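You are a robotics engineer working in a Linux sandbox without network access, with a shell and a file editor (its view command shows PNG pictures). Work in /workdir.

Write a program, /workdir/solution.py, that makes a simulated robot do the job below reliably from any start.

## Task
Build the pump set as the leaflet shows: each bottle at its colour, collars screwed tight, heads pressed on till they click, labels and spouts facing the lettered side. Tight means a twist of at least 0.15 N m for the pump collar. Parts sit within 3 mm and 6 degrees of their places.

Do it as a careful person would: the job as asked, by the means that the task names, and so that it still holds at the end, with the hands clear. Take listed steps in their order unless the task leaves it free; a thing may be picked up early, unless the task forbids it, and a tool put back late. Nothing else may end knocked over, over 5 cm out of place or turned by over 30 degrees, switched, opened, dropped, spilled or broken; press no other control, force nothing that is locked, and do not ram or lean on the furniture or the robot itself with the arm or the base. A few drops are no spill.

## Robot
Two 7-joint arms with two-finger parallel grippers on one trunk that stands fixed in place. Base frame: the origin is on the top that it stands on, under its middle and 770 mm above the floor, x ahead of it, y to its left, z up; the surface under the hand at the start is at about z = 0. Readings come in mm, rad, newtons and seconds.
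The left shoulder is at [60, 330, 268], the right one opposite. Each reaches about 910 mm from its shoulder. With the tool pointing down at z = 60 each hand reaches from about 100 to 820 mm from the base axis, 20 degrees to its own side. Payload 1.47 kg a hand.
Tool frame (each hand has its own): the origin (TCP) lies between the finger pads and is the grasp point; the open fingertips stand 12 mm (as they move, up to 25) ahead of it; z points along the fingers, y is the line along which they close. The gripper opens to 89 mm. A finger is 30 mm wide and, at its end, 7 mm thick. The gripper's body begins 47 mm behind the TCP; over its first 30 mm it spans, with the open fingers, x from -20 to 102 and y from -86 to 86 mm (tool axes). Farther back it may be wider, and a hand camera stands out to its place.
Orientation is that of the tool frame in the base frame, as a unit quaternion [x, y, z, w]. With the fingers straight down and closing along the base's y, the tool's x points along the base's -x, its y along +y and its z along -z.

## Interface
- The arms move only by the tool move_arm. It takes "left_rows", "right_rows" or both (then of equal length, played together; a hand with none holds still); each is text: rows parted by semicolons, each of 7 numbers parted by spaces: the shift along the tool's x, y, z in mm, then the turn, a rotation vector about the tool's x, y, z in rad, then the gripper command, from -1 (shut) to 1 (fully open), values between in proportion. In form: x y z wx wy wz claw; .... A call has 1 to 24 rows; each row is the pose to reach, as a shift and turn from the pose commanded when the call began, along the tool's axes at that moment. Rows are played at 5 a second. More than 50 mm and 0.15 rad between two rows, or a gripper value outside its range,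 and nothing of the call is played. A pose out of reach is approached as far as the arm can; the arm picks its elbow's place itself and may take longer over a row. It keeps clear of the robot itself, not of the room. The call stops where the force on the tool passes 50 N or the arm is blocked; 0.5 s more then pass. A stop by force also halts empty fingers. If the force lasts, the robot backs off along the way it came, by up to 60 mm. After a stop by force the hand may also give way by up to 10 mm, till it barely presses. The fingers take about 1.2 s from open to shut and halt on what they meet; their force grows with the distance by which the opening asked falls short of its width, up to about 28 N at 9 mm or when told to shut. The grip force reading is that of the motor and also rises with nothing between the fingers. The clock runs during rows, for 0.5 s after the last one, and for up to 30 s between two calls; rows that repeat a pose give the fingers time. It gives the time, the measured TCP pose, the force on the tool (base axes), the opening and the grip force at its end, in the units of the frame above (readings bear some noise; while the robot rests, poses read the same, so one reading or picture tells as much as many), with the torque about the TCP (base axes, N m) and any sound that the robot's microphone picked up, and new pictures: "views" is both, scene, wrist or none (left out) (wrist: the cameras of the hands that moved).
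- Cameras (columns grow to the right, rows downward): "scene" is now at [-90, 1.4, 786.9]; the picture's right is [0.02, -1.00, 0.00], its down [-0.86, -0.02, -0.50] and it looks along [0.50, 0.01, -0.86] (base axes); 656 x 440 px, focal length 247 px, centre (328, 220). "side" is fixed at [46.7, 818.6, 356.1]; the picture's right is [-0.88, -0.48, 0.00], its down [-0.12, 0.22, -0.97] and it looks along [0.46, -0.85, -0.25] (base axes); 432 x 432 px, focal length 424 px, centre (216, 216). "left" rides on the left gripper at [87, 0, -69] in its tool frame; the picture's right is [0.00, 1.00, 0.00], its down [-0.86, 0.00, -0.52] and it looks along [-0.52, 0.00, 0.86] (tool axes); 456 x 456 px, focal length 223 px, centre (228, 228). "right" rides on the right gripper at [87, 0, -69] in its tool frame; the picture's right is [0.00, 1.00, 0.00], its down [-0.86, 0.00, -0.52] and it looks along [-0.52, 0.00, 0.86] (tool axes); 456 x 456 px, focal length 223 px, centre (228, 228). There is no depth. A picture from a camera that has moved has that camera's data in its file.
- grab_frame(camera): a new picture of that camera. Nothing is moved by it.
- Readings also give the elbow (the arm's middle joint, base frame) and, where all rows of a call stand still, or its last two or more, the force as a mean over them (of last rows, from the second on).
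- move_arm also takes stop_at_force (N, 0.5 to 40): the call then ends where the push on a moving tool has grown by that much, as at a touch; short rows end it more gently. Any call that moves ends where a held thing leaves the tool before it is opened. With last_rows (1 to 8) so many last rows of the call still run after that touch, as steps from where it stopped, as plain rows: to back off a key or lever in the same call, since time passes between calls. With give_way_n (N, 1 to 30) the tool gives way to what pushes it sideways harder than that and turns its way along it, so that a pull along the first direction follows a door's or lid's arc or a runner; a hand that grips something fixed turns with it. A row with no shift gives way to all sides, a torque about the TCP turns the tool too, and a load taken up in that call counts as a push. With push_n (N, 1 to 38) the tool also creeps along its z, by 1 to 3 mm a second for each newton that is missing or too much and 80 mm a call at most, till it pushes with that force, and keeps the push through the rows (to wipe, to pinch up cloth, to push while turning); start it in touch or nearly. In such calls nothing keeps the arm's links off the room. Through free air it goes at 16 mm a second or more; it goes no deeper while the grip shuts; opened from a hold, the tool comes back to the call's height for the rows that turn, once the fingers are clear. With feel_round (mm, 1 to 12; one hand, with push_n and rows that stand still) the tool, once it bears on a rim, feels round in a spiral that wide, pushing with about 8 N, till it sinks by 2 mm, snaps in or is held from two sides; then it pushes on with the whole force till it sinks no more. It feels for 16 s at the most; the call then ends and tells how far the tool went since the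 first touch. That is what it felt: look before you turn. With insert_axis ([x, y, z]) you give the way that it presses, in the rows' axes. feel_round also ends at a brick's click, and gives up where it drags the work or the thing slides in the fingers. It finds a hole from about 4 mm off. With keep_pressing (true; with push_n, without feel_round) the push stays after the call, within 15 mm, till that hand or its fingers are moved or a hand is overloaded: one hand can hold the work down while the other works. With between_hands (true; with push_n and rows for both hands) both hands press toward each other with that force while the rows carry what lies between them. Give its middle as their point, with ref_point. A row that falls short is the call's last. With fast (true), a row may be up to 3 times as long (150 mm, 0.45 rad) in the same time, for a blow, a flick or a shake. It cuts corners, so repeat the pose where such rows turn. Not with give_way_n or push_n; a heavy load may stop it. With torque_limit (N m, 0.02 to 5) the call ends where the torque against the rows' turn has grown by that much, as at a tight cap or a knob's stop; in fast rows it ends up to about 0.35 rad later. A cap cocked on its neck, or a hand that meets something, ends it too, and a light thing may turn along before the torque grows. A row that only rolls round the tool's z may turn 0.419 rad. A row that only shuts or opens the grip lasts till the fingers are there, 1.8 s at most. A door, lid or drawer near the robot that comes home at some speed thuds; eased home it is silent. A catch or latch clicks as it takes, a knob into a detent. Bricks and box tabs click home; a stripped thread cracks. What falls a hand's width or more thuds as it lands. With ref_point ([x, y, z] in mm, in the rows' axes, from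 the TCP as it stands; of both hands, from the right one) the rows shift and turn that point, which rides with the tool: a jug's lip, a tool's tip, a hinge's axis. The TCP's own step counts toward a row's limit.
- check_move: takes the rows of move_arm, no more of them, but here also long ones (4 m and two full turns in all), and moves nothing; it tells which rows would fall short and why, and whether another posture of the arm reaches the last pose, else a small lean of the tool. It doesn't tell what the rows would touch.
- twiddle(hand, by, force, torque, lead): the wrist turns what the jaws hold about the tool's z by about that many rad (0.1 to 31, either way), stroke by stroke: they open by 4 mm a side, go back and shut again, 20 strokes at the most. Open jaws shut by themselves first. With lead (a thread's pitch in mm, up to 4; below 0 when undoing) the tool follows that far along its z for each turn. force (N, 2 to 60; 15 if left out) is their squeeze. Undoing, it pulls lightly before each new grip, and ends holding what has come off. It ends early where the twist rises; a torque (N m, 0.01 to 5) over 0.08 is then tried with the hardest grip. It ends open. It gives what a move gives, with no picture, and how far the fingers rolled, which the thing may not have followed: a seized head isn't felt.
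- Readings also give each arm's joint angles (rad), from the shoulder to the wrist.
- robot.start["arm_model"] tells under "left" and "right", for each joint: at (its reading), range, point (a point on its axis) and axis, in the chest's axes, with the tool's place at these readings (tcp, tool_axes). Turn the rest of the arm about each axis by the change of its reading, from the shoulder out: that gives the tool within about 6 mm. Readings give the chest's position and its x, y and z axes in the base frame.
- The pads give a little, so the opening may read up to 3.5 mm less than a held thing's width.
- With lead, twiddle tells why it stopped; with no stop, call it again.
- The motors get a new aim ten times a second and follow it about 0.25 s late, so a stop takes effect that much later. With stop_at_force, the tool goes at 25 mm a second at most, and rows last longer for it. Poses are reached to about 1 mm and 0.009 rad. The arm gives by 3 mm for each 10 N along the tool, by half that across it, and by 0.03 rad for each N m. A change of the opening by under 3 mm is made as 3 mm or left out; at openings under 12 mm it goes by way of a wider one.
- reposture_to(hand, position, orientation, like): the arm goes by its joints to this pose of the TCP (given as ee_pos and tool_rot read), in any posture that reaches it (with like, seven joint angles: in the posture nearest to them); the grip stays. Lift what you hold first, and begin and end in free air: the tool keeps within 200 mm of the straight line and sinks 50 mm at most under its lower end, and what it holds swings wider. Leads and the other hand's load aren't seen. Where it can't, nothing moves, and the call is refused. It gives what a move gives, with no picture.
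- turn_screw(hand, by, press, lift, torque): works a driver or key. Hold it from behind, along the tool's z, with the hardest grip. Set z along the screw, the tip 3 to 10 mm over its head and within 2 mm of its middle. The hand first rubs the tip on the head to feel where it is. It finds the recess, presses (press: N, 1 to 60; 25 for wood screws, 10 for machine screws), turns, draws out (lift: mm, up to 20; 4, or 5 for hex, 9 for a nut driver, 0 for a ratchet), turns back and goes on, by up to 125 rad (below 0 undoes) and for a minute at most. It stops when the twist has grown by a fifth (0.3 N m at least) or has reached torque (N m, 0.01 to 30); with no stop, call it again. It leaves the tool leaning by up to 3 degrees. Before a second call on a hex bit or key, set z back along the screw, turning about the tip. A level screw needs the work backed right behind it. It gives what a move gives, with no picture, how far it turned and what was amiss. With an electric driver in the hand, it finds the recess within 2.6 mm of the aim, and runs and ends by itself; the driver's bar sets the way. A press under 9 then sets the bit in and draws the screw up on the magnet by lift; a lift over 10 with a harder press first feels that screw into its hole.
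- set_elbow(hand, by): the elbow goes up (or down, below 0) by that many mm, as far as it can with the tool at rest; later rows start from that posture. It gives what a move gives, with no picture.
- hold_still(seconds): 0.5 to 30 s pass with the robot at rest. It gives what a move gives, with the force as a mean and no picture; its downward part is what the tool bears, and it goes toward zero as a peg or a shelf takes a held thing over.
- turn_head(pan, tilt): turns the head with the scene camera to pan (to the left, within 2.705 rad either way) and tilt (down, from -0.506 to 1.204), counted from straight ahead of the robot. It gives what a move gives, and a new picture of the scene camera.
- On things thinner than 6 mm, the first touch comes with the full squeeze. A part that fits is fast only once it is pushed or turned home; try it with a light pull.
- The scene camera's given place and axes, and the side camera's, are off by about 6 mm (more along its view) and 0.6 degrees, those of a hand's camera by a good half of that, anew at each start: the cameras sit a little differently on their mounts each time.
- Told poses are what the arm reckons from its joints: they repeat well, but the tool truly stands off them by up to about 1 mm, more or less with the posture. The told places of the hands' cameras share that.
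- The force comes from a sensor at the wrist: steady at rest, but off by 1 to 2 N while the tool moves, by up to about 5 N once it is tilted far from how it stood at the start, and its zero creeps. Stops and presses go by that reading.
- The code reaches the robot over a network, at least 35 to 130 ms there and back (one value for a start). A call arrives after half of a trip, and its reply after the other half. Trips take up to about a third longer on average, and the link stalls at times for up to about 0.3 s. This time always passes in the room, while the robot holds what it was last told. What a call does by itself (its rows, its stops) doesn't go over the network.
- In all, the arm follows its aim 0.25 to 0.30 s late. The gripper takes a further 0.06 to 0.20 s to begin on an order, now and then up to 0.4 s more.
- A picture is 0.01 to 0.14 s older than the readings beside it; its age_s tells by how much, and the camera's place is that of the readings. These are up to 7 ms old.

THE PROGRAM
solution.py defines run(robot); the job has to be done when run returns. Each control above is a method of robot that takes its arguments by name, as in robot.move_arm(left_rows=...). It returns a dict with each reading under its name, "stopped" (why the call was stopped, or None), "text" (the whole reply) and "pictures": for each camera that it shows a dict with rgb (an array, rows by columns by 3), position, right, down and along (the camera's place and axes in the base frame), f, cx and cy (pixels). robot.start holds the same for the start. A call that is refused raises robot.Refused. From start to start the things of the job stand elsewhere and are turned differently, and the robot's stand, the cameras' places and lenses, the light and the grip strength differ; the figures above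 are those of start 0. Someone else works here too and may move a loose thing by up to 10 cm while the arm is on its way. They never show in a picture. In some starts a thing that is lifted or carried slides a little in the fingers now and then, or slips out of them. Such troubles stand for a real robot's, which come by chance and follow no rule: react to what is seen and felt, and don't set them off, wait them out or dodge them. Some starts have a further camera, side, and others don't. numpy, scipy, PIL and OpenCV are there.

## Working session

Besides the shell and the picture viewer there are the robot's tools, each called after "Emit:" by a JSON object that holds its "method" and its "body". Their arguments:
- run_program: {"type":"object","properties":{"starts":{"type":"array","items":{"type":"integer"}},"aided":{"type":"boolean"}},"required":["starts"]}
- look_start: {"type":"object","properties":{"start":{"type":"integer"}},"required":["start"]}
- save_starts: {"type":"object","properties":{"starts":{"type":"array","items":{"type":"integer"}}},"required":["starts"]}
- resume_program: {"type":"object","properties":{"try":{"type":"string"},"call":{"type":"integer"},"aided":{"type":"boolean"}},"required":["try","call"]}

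Start 0 reads:
t: 0.0
left_ee_pos: [381.6, 90.6, 368.7]
left_tool_rot: [-0.001, 1.0, 0.0, 0.001]
left_wrist_force: [0.0, 0.0, 0.0]
left_moment: [0.0, 0.0, 0.0]
left_grip_width: 88.8
left_gripper_force: 0.0
left_joint angles: [0.833, -0.257, -0.162, 1.902, -0.042, 1.494, -2.461]
left_elbow: [50.0, 353.9, 565.0]
right_ee_pos: [237.4, -564.2, 364.3]
right_tool_rot: [0.0, 1.0, 0.0, -0.001]
right_wrist_force: [0.0, 0.0, 0.0]
right_moment: [0.0, 0.0, 0.0]
right_grip_width: 88.8
right_gripper_force: 0.1
right_joint angles: [-1.606, -0.707, 0.436, 2.183, 0.278, 1.614, 1.888]
right_elbow: [86.9, -176.8, 522.1]
chest position: [-0.1, 0.1, 268.0]
chest axes: [[1.0, 0.0, 0.0], [0.0, 1.0, 0.0], [0.0, 0.0, 1.0]]
head pan, tilt: [0.019, 1.042]
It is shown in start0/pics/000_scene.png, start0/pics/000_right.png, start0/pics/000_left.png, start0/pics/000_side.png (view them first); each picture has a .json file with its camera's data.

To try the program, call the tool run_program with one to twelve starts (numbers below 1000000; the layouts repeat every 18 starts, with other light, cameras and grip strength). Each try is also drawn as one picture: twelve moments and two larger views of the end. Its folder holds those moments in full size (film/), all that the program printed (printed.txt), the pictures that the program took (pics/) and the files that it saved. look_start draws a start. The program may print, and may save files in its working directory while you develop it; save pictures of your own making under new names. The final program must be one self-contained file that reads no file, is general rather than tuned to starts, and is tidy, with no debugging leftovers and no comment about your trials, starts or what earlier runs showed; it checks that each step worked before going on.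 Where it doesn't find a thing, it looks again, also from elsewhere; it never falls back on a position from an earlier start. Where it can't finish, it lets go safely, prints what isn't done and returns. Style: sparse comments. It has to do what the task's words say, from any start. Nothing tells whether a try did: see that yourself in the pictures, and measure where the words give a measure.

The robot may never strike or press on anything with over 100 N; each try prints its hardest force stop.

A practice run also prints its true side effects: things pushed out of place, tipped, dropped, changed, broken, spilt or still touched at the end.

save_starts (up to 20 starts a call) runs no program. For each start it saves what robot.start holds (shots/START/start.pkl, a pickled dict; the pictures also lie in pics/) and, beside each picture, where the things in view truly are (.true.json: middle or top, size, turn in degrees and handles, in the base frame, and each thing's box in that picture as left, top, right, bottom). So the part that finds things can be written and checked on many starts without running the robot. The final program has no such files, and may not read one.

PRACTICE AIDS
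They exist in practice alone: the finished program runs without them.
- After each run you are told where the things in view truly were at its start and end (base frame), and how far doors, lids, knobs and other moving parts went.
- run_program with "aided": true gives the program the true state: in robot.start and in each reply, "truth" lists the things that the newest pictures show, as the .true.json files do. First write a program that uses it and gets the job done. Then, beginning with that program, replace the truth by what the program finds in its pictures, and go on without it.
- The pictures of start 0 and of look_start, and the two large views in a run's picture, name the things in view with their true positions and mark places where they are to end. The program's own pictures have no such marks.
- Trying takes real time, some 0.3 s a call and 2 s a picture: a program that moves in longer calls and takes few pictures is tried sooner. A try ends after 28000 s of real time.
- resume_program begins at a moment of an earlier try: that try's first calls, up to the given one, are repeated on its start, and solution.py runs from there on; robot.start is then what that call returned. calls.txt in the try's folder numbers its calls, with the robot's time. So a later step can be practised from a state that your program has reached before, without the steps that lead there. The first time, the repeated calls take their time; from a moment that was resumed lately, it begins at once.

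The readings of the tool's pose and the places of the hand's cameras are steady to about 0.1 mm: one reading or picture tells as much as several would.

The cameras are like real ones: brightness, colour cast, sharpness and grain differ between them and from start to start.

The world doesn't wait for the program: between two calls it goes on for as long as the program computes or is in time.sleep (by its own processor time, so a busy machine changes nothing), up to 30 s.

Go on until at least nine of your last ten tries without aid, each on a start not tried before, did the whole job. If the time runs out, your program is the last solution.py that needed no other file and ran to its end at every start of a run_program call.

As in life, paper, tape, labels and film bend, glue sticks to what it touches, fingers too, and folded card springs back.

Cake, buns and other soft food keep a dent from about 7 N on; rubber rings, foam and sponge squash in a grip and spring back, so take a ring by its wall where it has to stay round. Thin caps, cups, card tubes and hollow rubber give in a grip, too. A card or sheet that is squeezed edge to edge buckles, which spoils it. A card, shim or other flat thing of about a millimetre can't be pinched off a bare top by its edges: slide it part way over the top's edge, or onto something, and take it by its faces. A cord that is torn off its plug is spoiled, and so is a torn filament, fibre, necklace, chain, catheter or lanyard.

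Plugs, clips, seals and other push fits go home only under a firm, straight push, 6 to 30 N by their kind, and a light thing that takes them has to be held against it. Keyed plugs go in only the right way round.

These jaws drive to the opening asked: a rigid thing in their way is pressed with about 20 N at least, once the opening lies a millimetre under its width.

```bash
cd /workdir; ls -laR . | head -50; cat start0/pics/*.json; nproc; python3 -c "import numpy, scipy, cv2, PIL; print(numpy.__version__, scipy.__version__, cv2.__version__, PIL.__version__)"; python3 --version
```

```text
.:
total 16
drwxr-xr-x  4 agent agent 4096 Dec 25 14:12 .
drwxr-xr-x 22 root  root  4096 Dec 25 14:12 ..
drwxr-xr-x  2 agent agent 4096 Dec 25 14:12 pics
drwxr-xr-x  3 agent agent 4096 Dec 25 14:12 start0

./pics:
total 8
drwxr-xr-x 2 agent agent 4096 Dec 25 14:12 .
drwxr-xr-x 4 agent agent 4096 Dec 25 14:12 ..

./start0:
total 12
drwxr-xr-x 3 agent agent 4096 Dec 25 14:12 .
drwxr-xr-x 4 agent agent 4096 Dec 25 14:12 ..
drwxr-xr-x 2 agent agent 4096 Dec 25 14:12 pics

./start0/pics:
total 1316
drwxr-xr-x 2 agent agent   4096 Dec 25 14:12 .
drwxr-xr-x 3 agent agent   4096 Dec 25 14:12 ..
-rw-r--r-- 1 agent agent    190 Jan  1  1970 000_left.json
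-rw-r--r-- 1 agent agent 360892 Jan  1  1970 000_left.png
-rw-r--r-- 1 agent agent    192 Jan  1  1970 000_right.json
-rw-r--r-- 1 agent agent 280028 Jan  1  1970 000_right.png
-rw-r--r-- 1 agent agent    190 Jan  1  1970 000_scene.json
-rw-r--r-- 1 agent agent 370845 Jan  1  1970 000_scene.png
-rw-r--r-- 1 agent agent    194 Jan  1  1970 000_side.json
-rw-r--r-- 1 agent agent 300522 Jan  1  1970 000_side.png
{"position": [294.3, 91.0, 438.1], "right": [-0.0022, 1.0, 0.0012], "down": [0.8562, 0.0013, 0.5167], "along": [0.5167, 0.0021, -0.8562], "f": 222.9, "cx": 228.0, "cy": 228.0, "age_s": 0.02}{"position": [149.4, -564.2, 434.2], "right": [-0.001, 1.0, 0.0014], "down": [0.8571, 0.0001, 0.5152], "along": [0.5152, 0.0016, -0.8571], "f": 222.9, "cx": 228.0, "cy": 228.0, "age_s": 0.022}{"position": [-90.0, 1.4, 786.9], "right": [0.0197, -0.9998, 0.0], "down": [-0.8631, -0.017, -0.5047], "along": [0.5046, 0.01, -0.8633], "f": 246.8, "cx": 328.0, "cy": 220.0, "age_s": 0.039}{"position": [46.7, 818.6, 356.1], "right": [-0.8774, -0.4798, 0.0], "down": [-0.1211, 0.2215, -0.9676], "along": [0.4642, -0.849, -0.2524], "f": 424.2, "cx": 216.0, "cy": 216.0, "age_s": 0.057}2
2.3.5 1.16.1 4.12.0 12.3.0
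Python 3.13.15
```

View /workdir/start0/pics/000_scene.png

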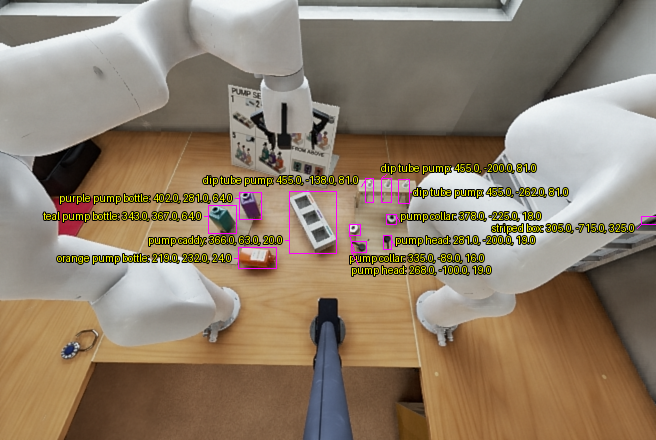

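View /workdir/start0/pics/000_right.png

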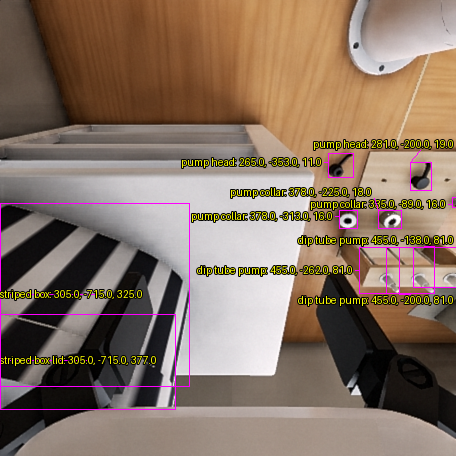

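View /workdir/start0/pics/000_left.png

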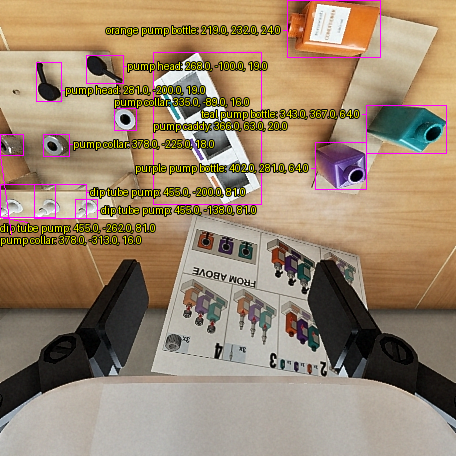

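View /workdir/start0/pics/000_side.png

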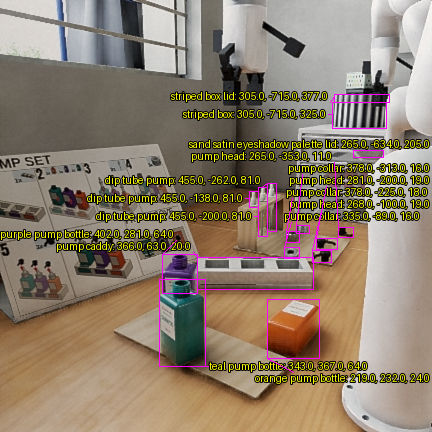

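Emit:
{"method": "save_starts", "body": {"starts": [0,1,2,3,4,5,6,7,8,9,10,11,12,13,14,15,16,17]}}

```text
shots/0: start.pkl, pics/000_scene.true.json, pics/000_right.true.json, pics/000_left.true.json, pics/000_side.true.json
shots/1: start.pkl, pics/000_scene.true.json, pics/000_right.true.json, pics/000_left.true.json, pics/000_side.true.json
shots/2: start.pkl, pics/000_scene.true.json, pics/000_right.true.json, pics/000_left.true.json, pics/000_side.true.json
shots/3: start.pkl, pics/000_scene.true.json, pics/000_right.true.json, pics/000_left.true.json, pics/000_side.true.json
shots/4: start.pkl, pics/000_scene.true.json, pics/000_right.true.json, pics/000_left.true.json, pics/000_side.true.json
shots/5: start.pkl, pics/000_scene.true.json, pics/000_right.true.json, pics/000_left.true.json, pics/000_side.true.json
shots/6: start.pkl, pics/000_scene.true.json, pics/000_right.true.json, pics/000_left.true.json, pics/000_side.true.json
shots/7: start.pkl, pics/000_scene.true.json, pics/000_right.true.json, pics/000_left.true.json, pics/000_side.true.json
shots/8: start.pkl, pics/000_scene.true.json, pics/000_right.true.json, pics/000_left.true.json, pics/000_side.true.json
shots/9: start.pkl, pics/000_scene.true.json, pics/000_right.true.json, pics/000_left.true.json, pics/000_side.true.json
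shots/10: start.pkl, pics/000_scene.true.json, pics/000_right.true.json, pics/000_left.true.json, pics/000_side.true.json
shots/11: start.pkl, pics/000_scene.true.json, pics/000_right.true.json, pics/000_left.true.json, pics/000_side.true.json
shots/12: start.pkl, pics/000_scene.true.json, pics/000_right.true.json, pics/000_left.true.json, pics/000_side.true.json
shots/13: start.pkl, pics/000_scene.true.json, pics/000_right.true.json, pics/000_left.true.json, pics/000_side.true.json
shots/14: start.pkl, pics/000_scene.true.json, pics/000_right.true.json, pics/000_left.true.json, pics/000_side.true.json
shots/15: start.pkl, pics/000_scene.true.json, pics/000_right.true.json, pics/000_left.true.json, pics/000_side.true.json
shots/16: start.pkl, pics/000_scene.true.json, pics/000_right.true.json, pics/000_left.true.json, pics/000_side.true.json
shots/17: start.pkl, pics/000_scene.true.json, pics/000_right.true.json, pics/000_left.true.json, pics/000_side.true.json
```

```bash
cd /workdir; ls shots/0 shots/0/pics; cat shots/0/pics/000_scene.true.json; echo; cat shots/0/pics/000_left.true.json; python3 -c "
import pickle
s=pickle.load(open('shots/0/start.pkl','rb'))
for k,v in s.items():
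    if k=='pictures': print(k,{c:{kk:(vv.shape if kk=='rgb' else vv) for kk,vv in p.items()} for c,p in v.items()})
    else: print(k,':',v)
"
```

```text
shots/0:
pics
start.pkl

shots/0/pics:
000_left.json
000_left.png
000_left.true.json
000_right.json
000_right.png
000_right.true.json
000_scene.json
000_scene.png
000_scene.true.json
000_side.json
000_side.png
000_side.true.json
{"time_s": 0.0, "things": [{"name": "pump caddy", "centre": [366.0, 63.0, 20.0], "size": [230.0, 80.0, 40.0], "yaw": 28.0, "tilt": 0, "foot_top_z": [0.0, 40.0], "box": [289, 191, 336, 253]}, {"name": "teal pump bottle", "centre": [343.0, 367.0, 64.0], "size": [48.0, 48.0, 112.0], "yaw": 156.0, "tilt": 0, "foot_top_z": [8.0, 120.0], "box": [208, 205, 236, 233]}, {"name": "dip tube pump", "centre": [455.0, -138.0, 81.0], "size": [24.0, 24.0, 134.0], "yaw": -90.0, "tilt": 0, "foot_top_z": [14.0, 148.0], "box": [365, 178, 373, 202]}, {"name": "purple pump bottle", "centre": [402.0, 281.0, 64.0], "size": [48.0, 48.0, 112.0], "yaw": -161.0, "tilt": 0, "foot_top_z": [8.0, 120.0], "box": [239, 192, 261, 219]}, {"name": "dip tube pump", "centre": [455.0, -200.0, 81.0], "size": [24.0, 24.0, 134.0], "yaw": -90.0, "tilt": 0, "foot_top_z": [14.0, 148.0], "box": [381, 178, 391, 202]}, {"name": "orange pump bottle", "centre": [219.0, 232.0, 24.0], "size": [48.0, 48.0, 112.0], "yaw": 175.0, "tilt": 90, "foot_top_z": [0.0, 48.0], "box": [238, 247, 276, 268]}, {"name": "dip tube pump", "centre": [455.0, -262.0, 81.0], "size": [24.0, 24.0, 134.0], "yaw": -90.0, "tilt": 0, "foot_top_z": [14.0, 148.0], "box": [398, 179, 409, 203]}, {"name": "pump collar", "centre": [335.0, -89.0, 16.0], "size": [34.0, 34.0, 20.0], "yaw": 161.0, "tilt": 26, "foot_top_z": [-2.0, 35.0], "box": [349, 224, 360, 235]}, {"name": "pump head",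 "centre": [268.0, -100.0, 19.0], "size": [25.0, 52.0, 22.0], "yaw": 149.0, "tilt": 0, "foot_top_z": [8.0, 31.0], "box": [351, 241, 366, 252]}, {"name": "pump collar", "centre": [378.0, -225.0, 18.0], "size": [34.0, 34.0, 20.0], "yaw": -25.0, "tilt": 0, "foot_top_z": [8.0, 28.0], "box": [386, 214, 396, 224]}, {"name": "pump head", "centre": [281.0, -200.0, 19.0], "size": [25.0, 52.0, 22.0], "yaw": -90.0, "tilt": 0, "foot_top_z": [8.0, 31.0], "box": [383, 235, 391, 249]}, {"name": "pump collar", "centre": [378.0, -313.0, 16.0], "size": [34.0, 34.0, 20.0], "yaw": -7.0, "tilt": 22, "foot_top_z": [-1.0, 32.0]}, {"name": "pump head", "centre": [265.0, -353.0, 11.0], "size": [25.0, 52.0, 22.0], "yaw": 56.0, "tilt": 180, "foot_top_z": [0.0, 23.0]}, {"name": "striped box lid", "centre": [305.0, -715.0, 377.0], "size": [222.0, 153.0, 24.0], "yaw": -115.0, "tilt": 0, "foot_top_z": [365.0, 389.0]}, {"name": "striped box", "centre": [305.0, -715.0, 325.0], "size": [218.0, 150.0, 80.0], "yaw": -115.0, "tilt": 0, "foot_top_z": [285.0, 365.0], "box": [641, 216, 656, 224]}, {"name": "sand satin eyeshadow palette lid", "centre": [265.0, -634.0, 205.0], "handles": [[226.0, -634.0, 205.0]], "moves": "turns", "axis": [0.0, 1.0, 0.0], "pivot": [303.0, -634.0, 203.0], "now": -0.0, "shut_open": [0.0, 115.0]}]}
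{"time_s": 0.0, "things": [{"name": "pump caddy", "centre": [366.0, 63.0, 20.0], "size": [230.0, 80.0, 40.0], "yaw": 28.0, "tilt": 0, "foot_top_z": [0.0, 40.0], "box": [153, 52, 261, 204]}, {"name": "teal pump bottle", "centre": [343.0, 367.0, 64.0], "size": [48.0, 48.0, 112.0], "yaw": 156.0, "tilt": 0, "foot_top_z": [8.0, 120.0], "box": [366, 105, 446, 153]}, {"name": "dip tube pump", "centre": [455.0, -138.0, 81.0], "size": [24.0, 24.0, 134.0], "yaw": -90.0, "tilt": 0, "foot_top_z": [14.0, 148.0], "box": [75, 199, 97, 218]}, {"name": "purple pump bottle", "centre": [402.0, 281.0, 64.0], "size": [48.0, 48.0, 112.0], "yaw": -161.0, "tilt": 0, "foot_top_z": [8.0, 120.0], "box": [315, 142, 366, 189]}, {"name": "dip tube pump", "centre": [455.0, -200.0, 81.0], "size": [24.0, 24.0, 134.0], "yaw": -90.0, "tilt": 0, "foot_top_z": [14.0, 148.0], "box": [34, 184, 86, 218]}, {"name": "orange pump bottle", "centre": [219.0, 232.0, 24.0], "size": [48.0, 48.0, 112.0], "yaw": 175.0, "tilt": 90, "foot_top_z": [0.0, 48.0], "box": [287, 0, 380, 57]}, {"name": "dip tube pump", "centre": [455.0, -262.0, 81.0], "size": [24.0, 24.0, 134.0], "yaw": -90.0, "tilt": 0, "foot_top_z": [14.0, 148.0], "box": [0, 184, 55, 217]}, {"name": "pump collar", "centre": [335.0, -89.0, 16.0], "size": [34.0, 34.0, 20.0], "yaw": 161.0, "tilt": 26, "foot_top_z": [-2.0, 35.0], "box": [114, 108, 136, 130]}, {"name": "pump head", "centre": [268.0, -100.0, 19.0], "size": [25.0, 52.0, 22.0], "yaw": 149.0, "tilt": 0, "foot_top_z": [8.0, 31.0], "box": [86, 55, 123, 83]}, {"name": "pump collar", "centre": [378.0, -225.0, 18.0], "size": [34.0, 34.0, 20.0], "yaw": -25.0, "tilt": 0, "foot_top_z": [8.0, 28.0], "box": [43, 134, 69, 156]}, {"name": "pump head", "centre": [281.0, -200.0, 19.0], "size": [25.0, 52.0, 22.0], "yaw":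 -90.0, "tilt": 0, "foot_top_z": [8.0, 31.0], "box": [36, 62, 61, 101]}, {"name": "pump collar", "centre": [378.0, -313.0, 16.0], "size": [34.0, 34.0, 20.0], "yaw": -7.0, "tilt": 22, "foot_top_z": [-1.0, 32.0], "box": [0, 134, 23, 155]}, {"name": "pump head", "centre": [265.0, -353.0, 11.0], "size": [25.0, 52.0, 22.0], "yaw": 56.0, "tilt": 180, "foot_top_z": [0.0, 23.0]}, {"name": "striped box lid", "centre": [305.0, -715.0, 377.0], "size": [222.0, 153.0, 24.0], "yaw": -115.0, "tilt": 0, "foot_top_z": [365.0, 389.0]}, {"name": "striped box", "centre": [305.0, -715.0, 325.0], "size": [218.0, 150.0, 80.0], "yaw": -115.0, "tilt": 0, "foot_top_z": [285.0, 365.0]}, {"name": "sand satin eyeshadow palette lid", "centre": [265.0, -634.0, 205.0], "handles": [[226.0, -634.0, 205.0]], "moves": "turns", "axis": [0.0, 1.0, 0.0], "pivot": [303.0, -634.0, 203.0], "now": -0.0, "shut_open": [0.0, 115.0]}]}stopped : None
text : t: 0.0
left_ee_pos: [381.6, 90.6, 368.7]
left_tool_rot: [-0.001, 1.0, 0.0, 0.001]
left_wrist_force: [0.0, 0.0, 0.0]
left_moment: [0.0, 0.0, 0.0]
left_grip_width: 88.8
left_gripper_force: 0.0
left_joint angles: [0.833, -0.257, -0.162, 1.902, -0.042, 1.494, -2.461]
left_elbow: [50.0, 353.9, 565.0]
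right_ee_pos: [237.4, -564.2, 364.3]
right_tool_rot: [0.0, 1.0, 0.0, -0.001]
right_wrist_force: [0.0, 0.0, 0.0]
right_moment: [0.0, 0.0, 0.0]
right_grip_width: 88.8
right_gripper_force: 0.1
right_joint angles: [-1.606, -0.707, 0.436, 2.183, 0.278, 1.614, 1.888]
right_elbow: [86.9, -176.8, 522.1]
chest position: [-0.1, 0.1, 268.0]
chest axes: [[1.0, 0.0, 0.0], [0.0, 1.0, 0.0], [0.0, 0.0, 1.0]]
head pan, tilt: [0.019, 1.042]
t : 0.0
left_ee_pos : [381.6, 90.6, 368.7]
left_tool_rot : [-0.001, 1.0, 0.0, 0.001]
left_wrist_force : [0.0, 0.0, 0.0]
left_moment : [0.0, 0.0, 0.0]
left_grip_width : 88.8
left_gripper_force : 0.0
left_joint angles : [0.833, -0.257, -0.162, 1.902, -0.042, 1.494, -2.461]
left_elbow : [50.0, 353.9, 565.0]
right_ee_pos : [237.4, -564.2, 364.3]
right_tool_rot : [0.0, 1.0, 0.0, -0.001]
right_wrist_force : [0.0, 0.0, 0.0]
right_moment : [0.0, 0.0, 0.0]
right_grip_width : 88.8
right_gripper_force : 0.1
right_joint angles : [-1.606, -0.707, 0.436, 2.183, 0.278, 1.614, 1.888]
right_elbow : [86.9, -176.8, 522.1]
chest position : [-0.1, 0.1, 268.0]
chest axes : [[1.0, 0.0, 0.0], [0.0, 1.0, 0.0], [0.0, 0.0, 1.0]]
head pan, tilt : [0.019, 1.042]
pictures {'scene': {'position': array([-90. ,   1.4, 786.9]), 'right': array([ 0.0197, -0.9998,  0.    ]), 'down': array([-0.8631, -0.017 , -0.5047]), 'along': array([ 0.5046,  0.01  , -0.8633]), 'f': 246.8, 'cx': 328.0, 'cy': 220.0, 'age_s': 0.039, 'rgb': (440, 656, 3)}, 'right': {'position': array([ 149.4, -564.2,  434.2]), 'right': array([-0.001 ,  1.    ,  0.0014]), 'down': array([8.571e-01, 1.000e-04, 5.152e-01]), 'along': array([ 0.5152,  0.0016, -0.8571]), 'f': 222.9, 'cx': 228.0, 'cy': 228.0, 'age_s': 0.022, 'rgb': (456, 456, 3)}, 'left': {'position': array([294.3,  91. , 438.1]), 'right': array([-0.0022,  1.    ,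  0.0012]), 'down': array([0.8562, 0.0013, 0.5167]), 'along': array([ 0.5167,  0.0021, -0.8562]), 'f': 222.9, 'cx': 228.0, 'cy': 228.0, 'age_s': 0.02, 'rgb': (456, 456, 3)}, 'side': {'position': array([ 46.7, 818.6, 356.1]), 'right': array([-0.8774, -0.4798,  0.    ]), 'down': array([-0.1211,  0.2215, -0.9676]), 'along': array([ 0.4642, -0.849 , -0.2524]), 'f': 424.2, 'cx': 216.0, 'cy': 216.0, 'age_s': 0.057, 'rgb': (432, 432, 3)}}
arm_model : {'left': {'at': [0.8327, -0.25726, -0.16249, 1.90171, -0.04189, 1.4933, -2.46091], 'range': [[-3.05433, 3.05433], [-2.02458, 2.05949], [-3.05433, 3.05433], [-0.05236, 3.15905], [-3.05433, 3.05433], [-1.65806, 3.10669], [-3.05433, 3.05433]], 'point': [[60.0, 330.0, 0.0], [60.0, 330.0, 0.0], [9.8, 385.2, 283.4], [49.8, 353.8, 296.6], [322.3, 138.2, 347.5], [322.3, 138.2, 347.5], [381.5, 90.5, 250.6]], 'axis': [[0.0, 0.0, -1.0], [0.7397, 0.6729, 0.0], [0.1712, -0.1882, -0.9671], [0.6247, 0.7797, -0.0411], [-0.7761, 0.6259, 0.0767], [0.6278, 0.7784, 0.0006], [-0.001, 0.0, 1.0]], 'slides': [False, False, False, False, False, False, False], 'tcp': [381.7, 90.5, 100.8], 'tool_axes': [[-1.0, -0.002, -0.001], [-0.002, 1.0, 0.0], [0.001, 0.0, -1.0]]}, 'right': {'at': [-1.60483, -0.70616, 0.43598, 2.18341, 0.27681, 1.61513, 1.88914], 'range': [[-3.05433, 3.05433], [-2.02458, 2.05949], [-3.05433, 3.05433], [-0.05236, 3.15905], [-3.05433, 3.05433], [-1.65806, 3.10669], [-3.05433, 3.05433]], 'point': [[60.0, -330.0, 0.0], [60.0, -330.0, 0.0], [66.5, -140.0, 223.0], [87.4, -176.9, 253.9], [213.9, -492.1, 343.3], [213.9, -492.1, 343.3], [237.6, -564.2, 246.2]], 'axis': [[0.0, 0.0, 1.0], [0.9994, -0.0341, 0.0], [0.0221, 0.6485, 0.7609], [0.9169, 0.2902, -0.274], [0.3133, -0.9486, 0.0437], [0.9496, 0.3136, -0.0011], [-0.0012, 0.0002, -1.0]], 'slides':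 [False, False, False, False, False, False, False], 'tcp': [237.4, -564.2, 96.4], 'tool_axes': [[-1.0, -0.0007, 0.0012], [-0.0007, 1.0, 0.0002], [-0.0012, 0.0002, -1.0]]}}
```

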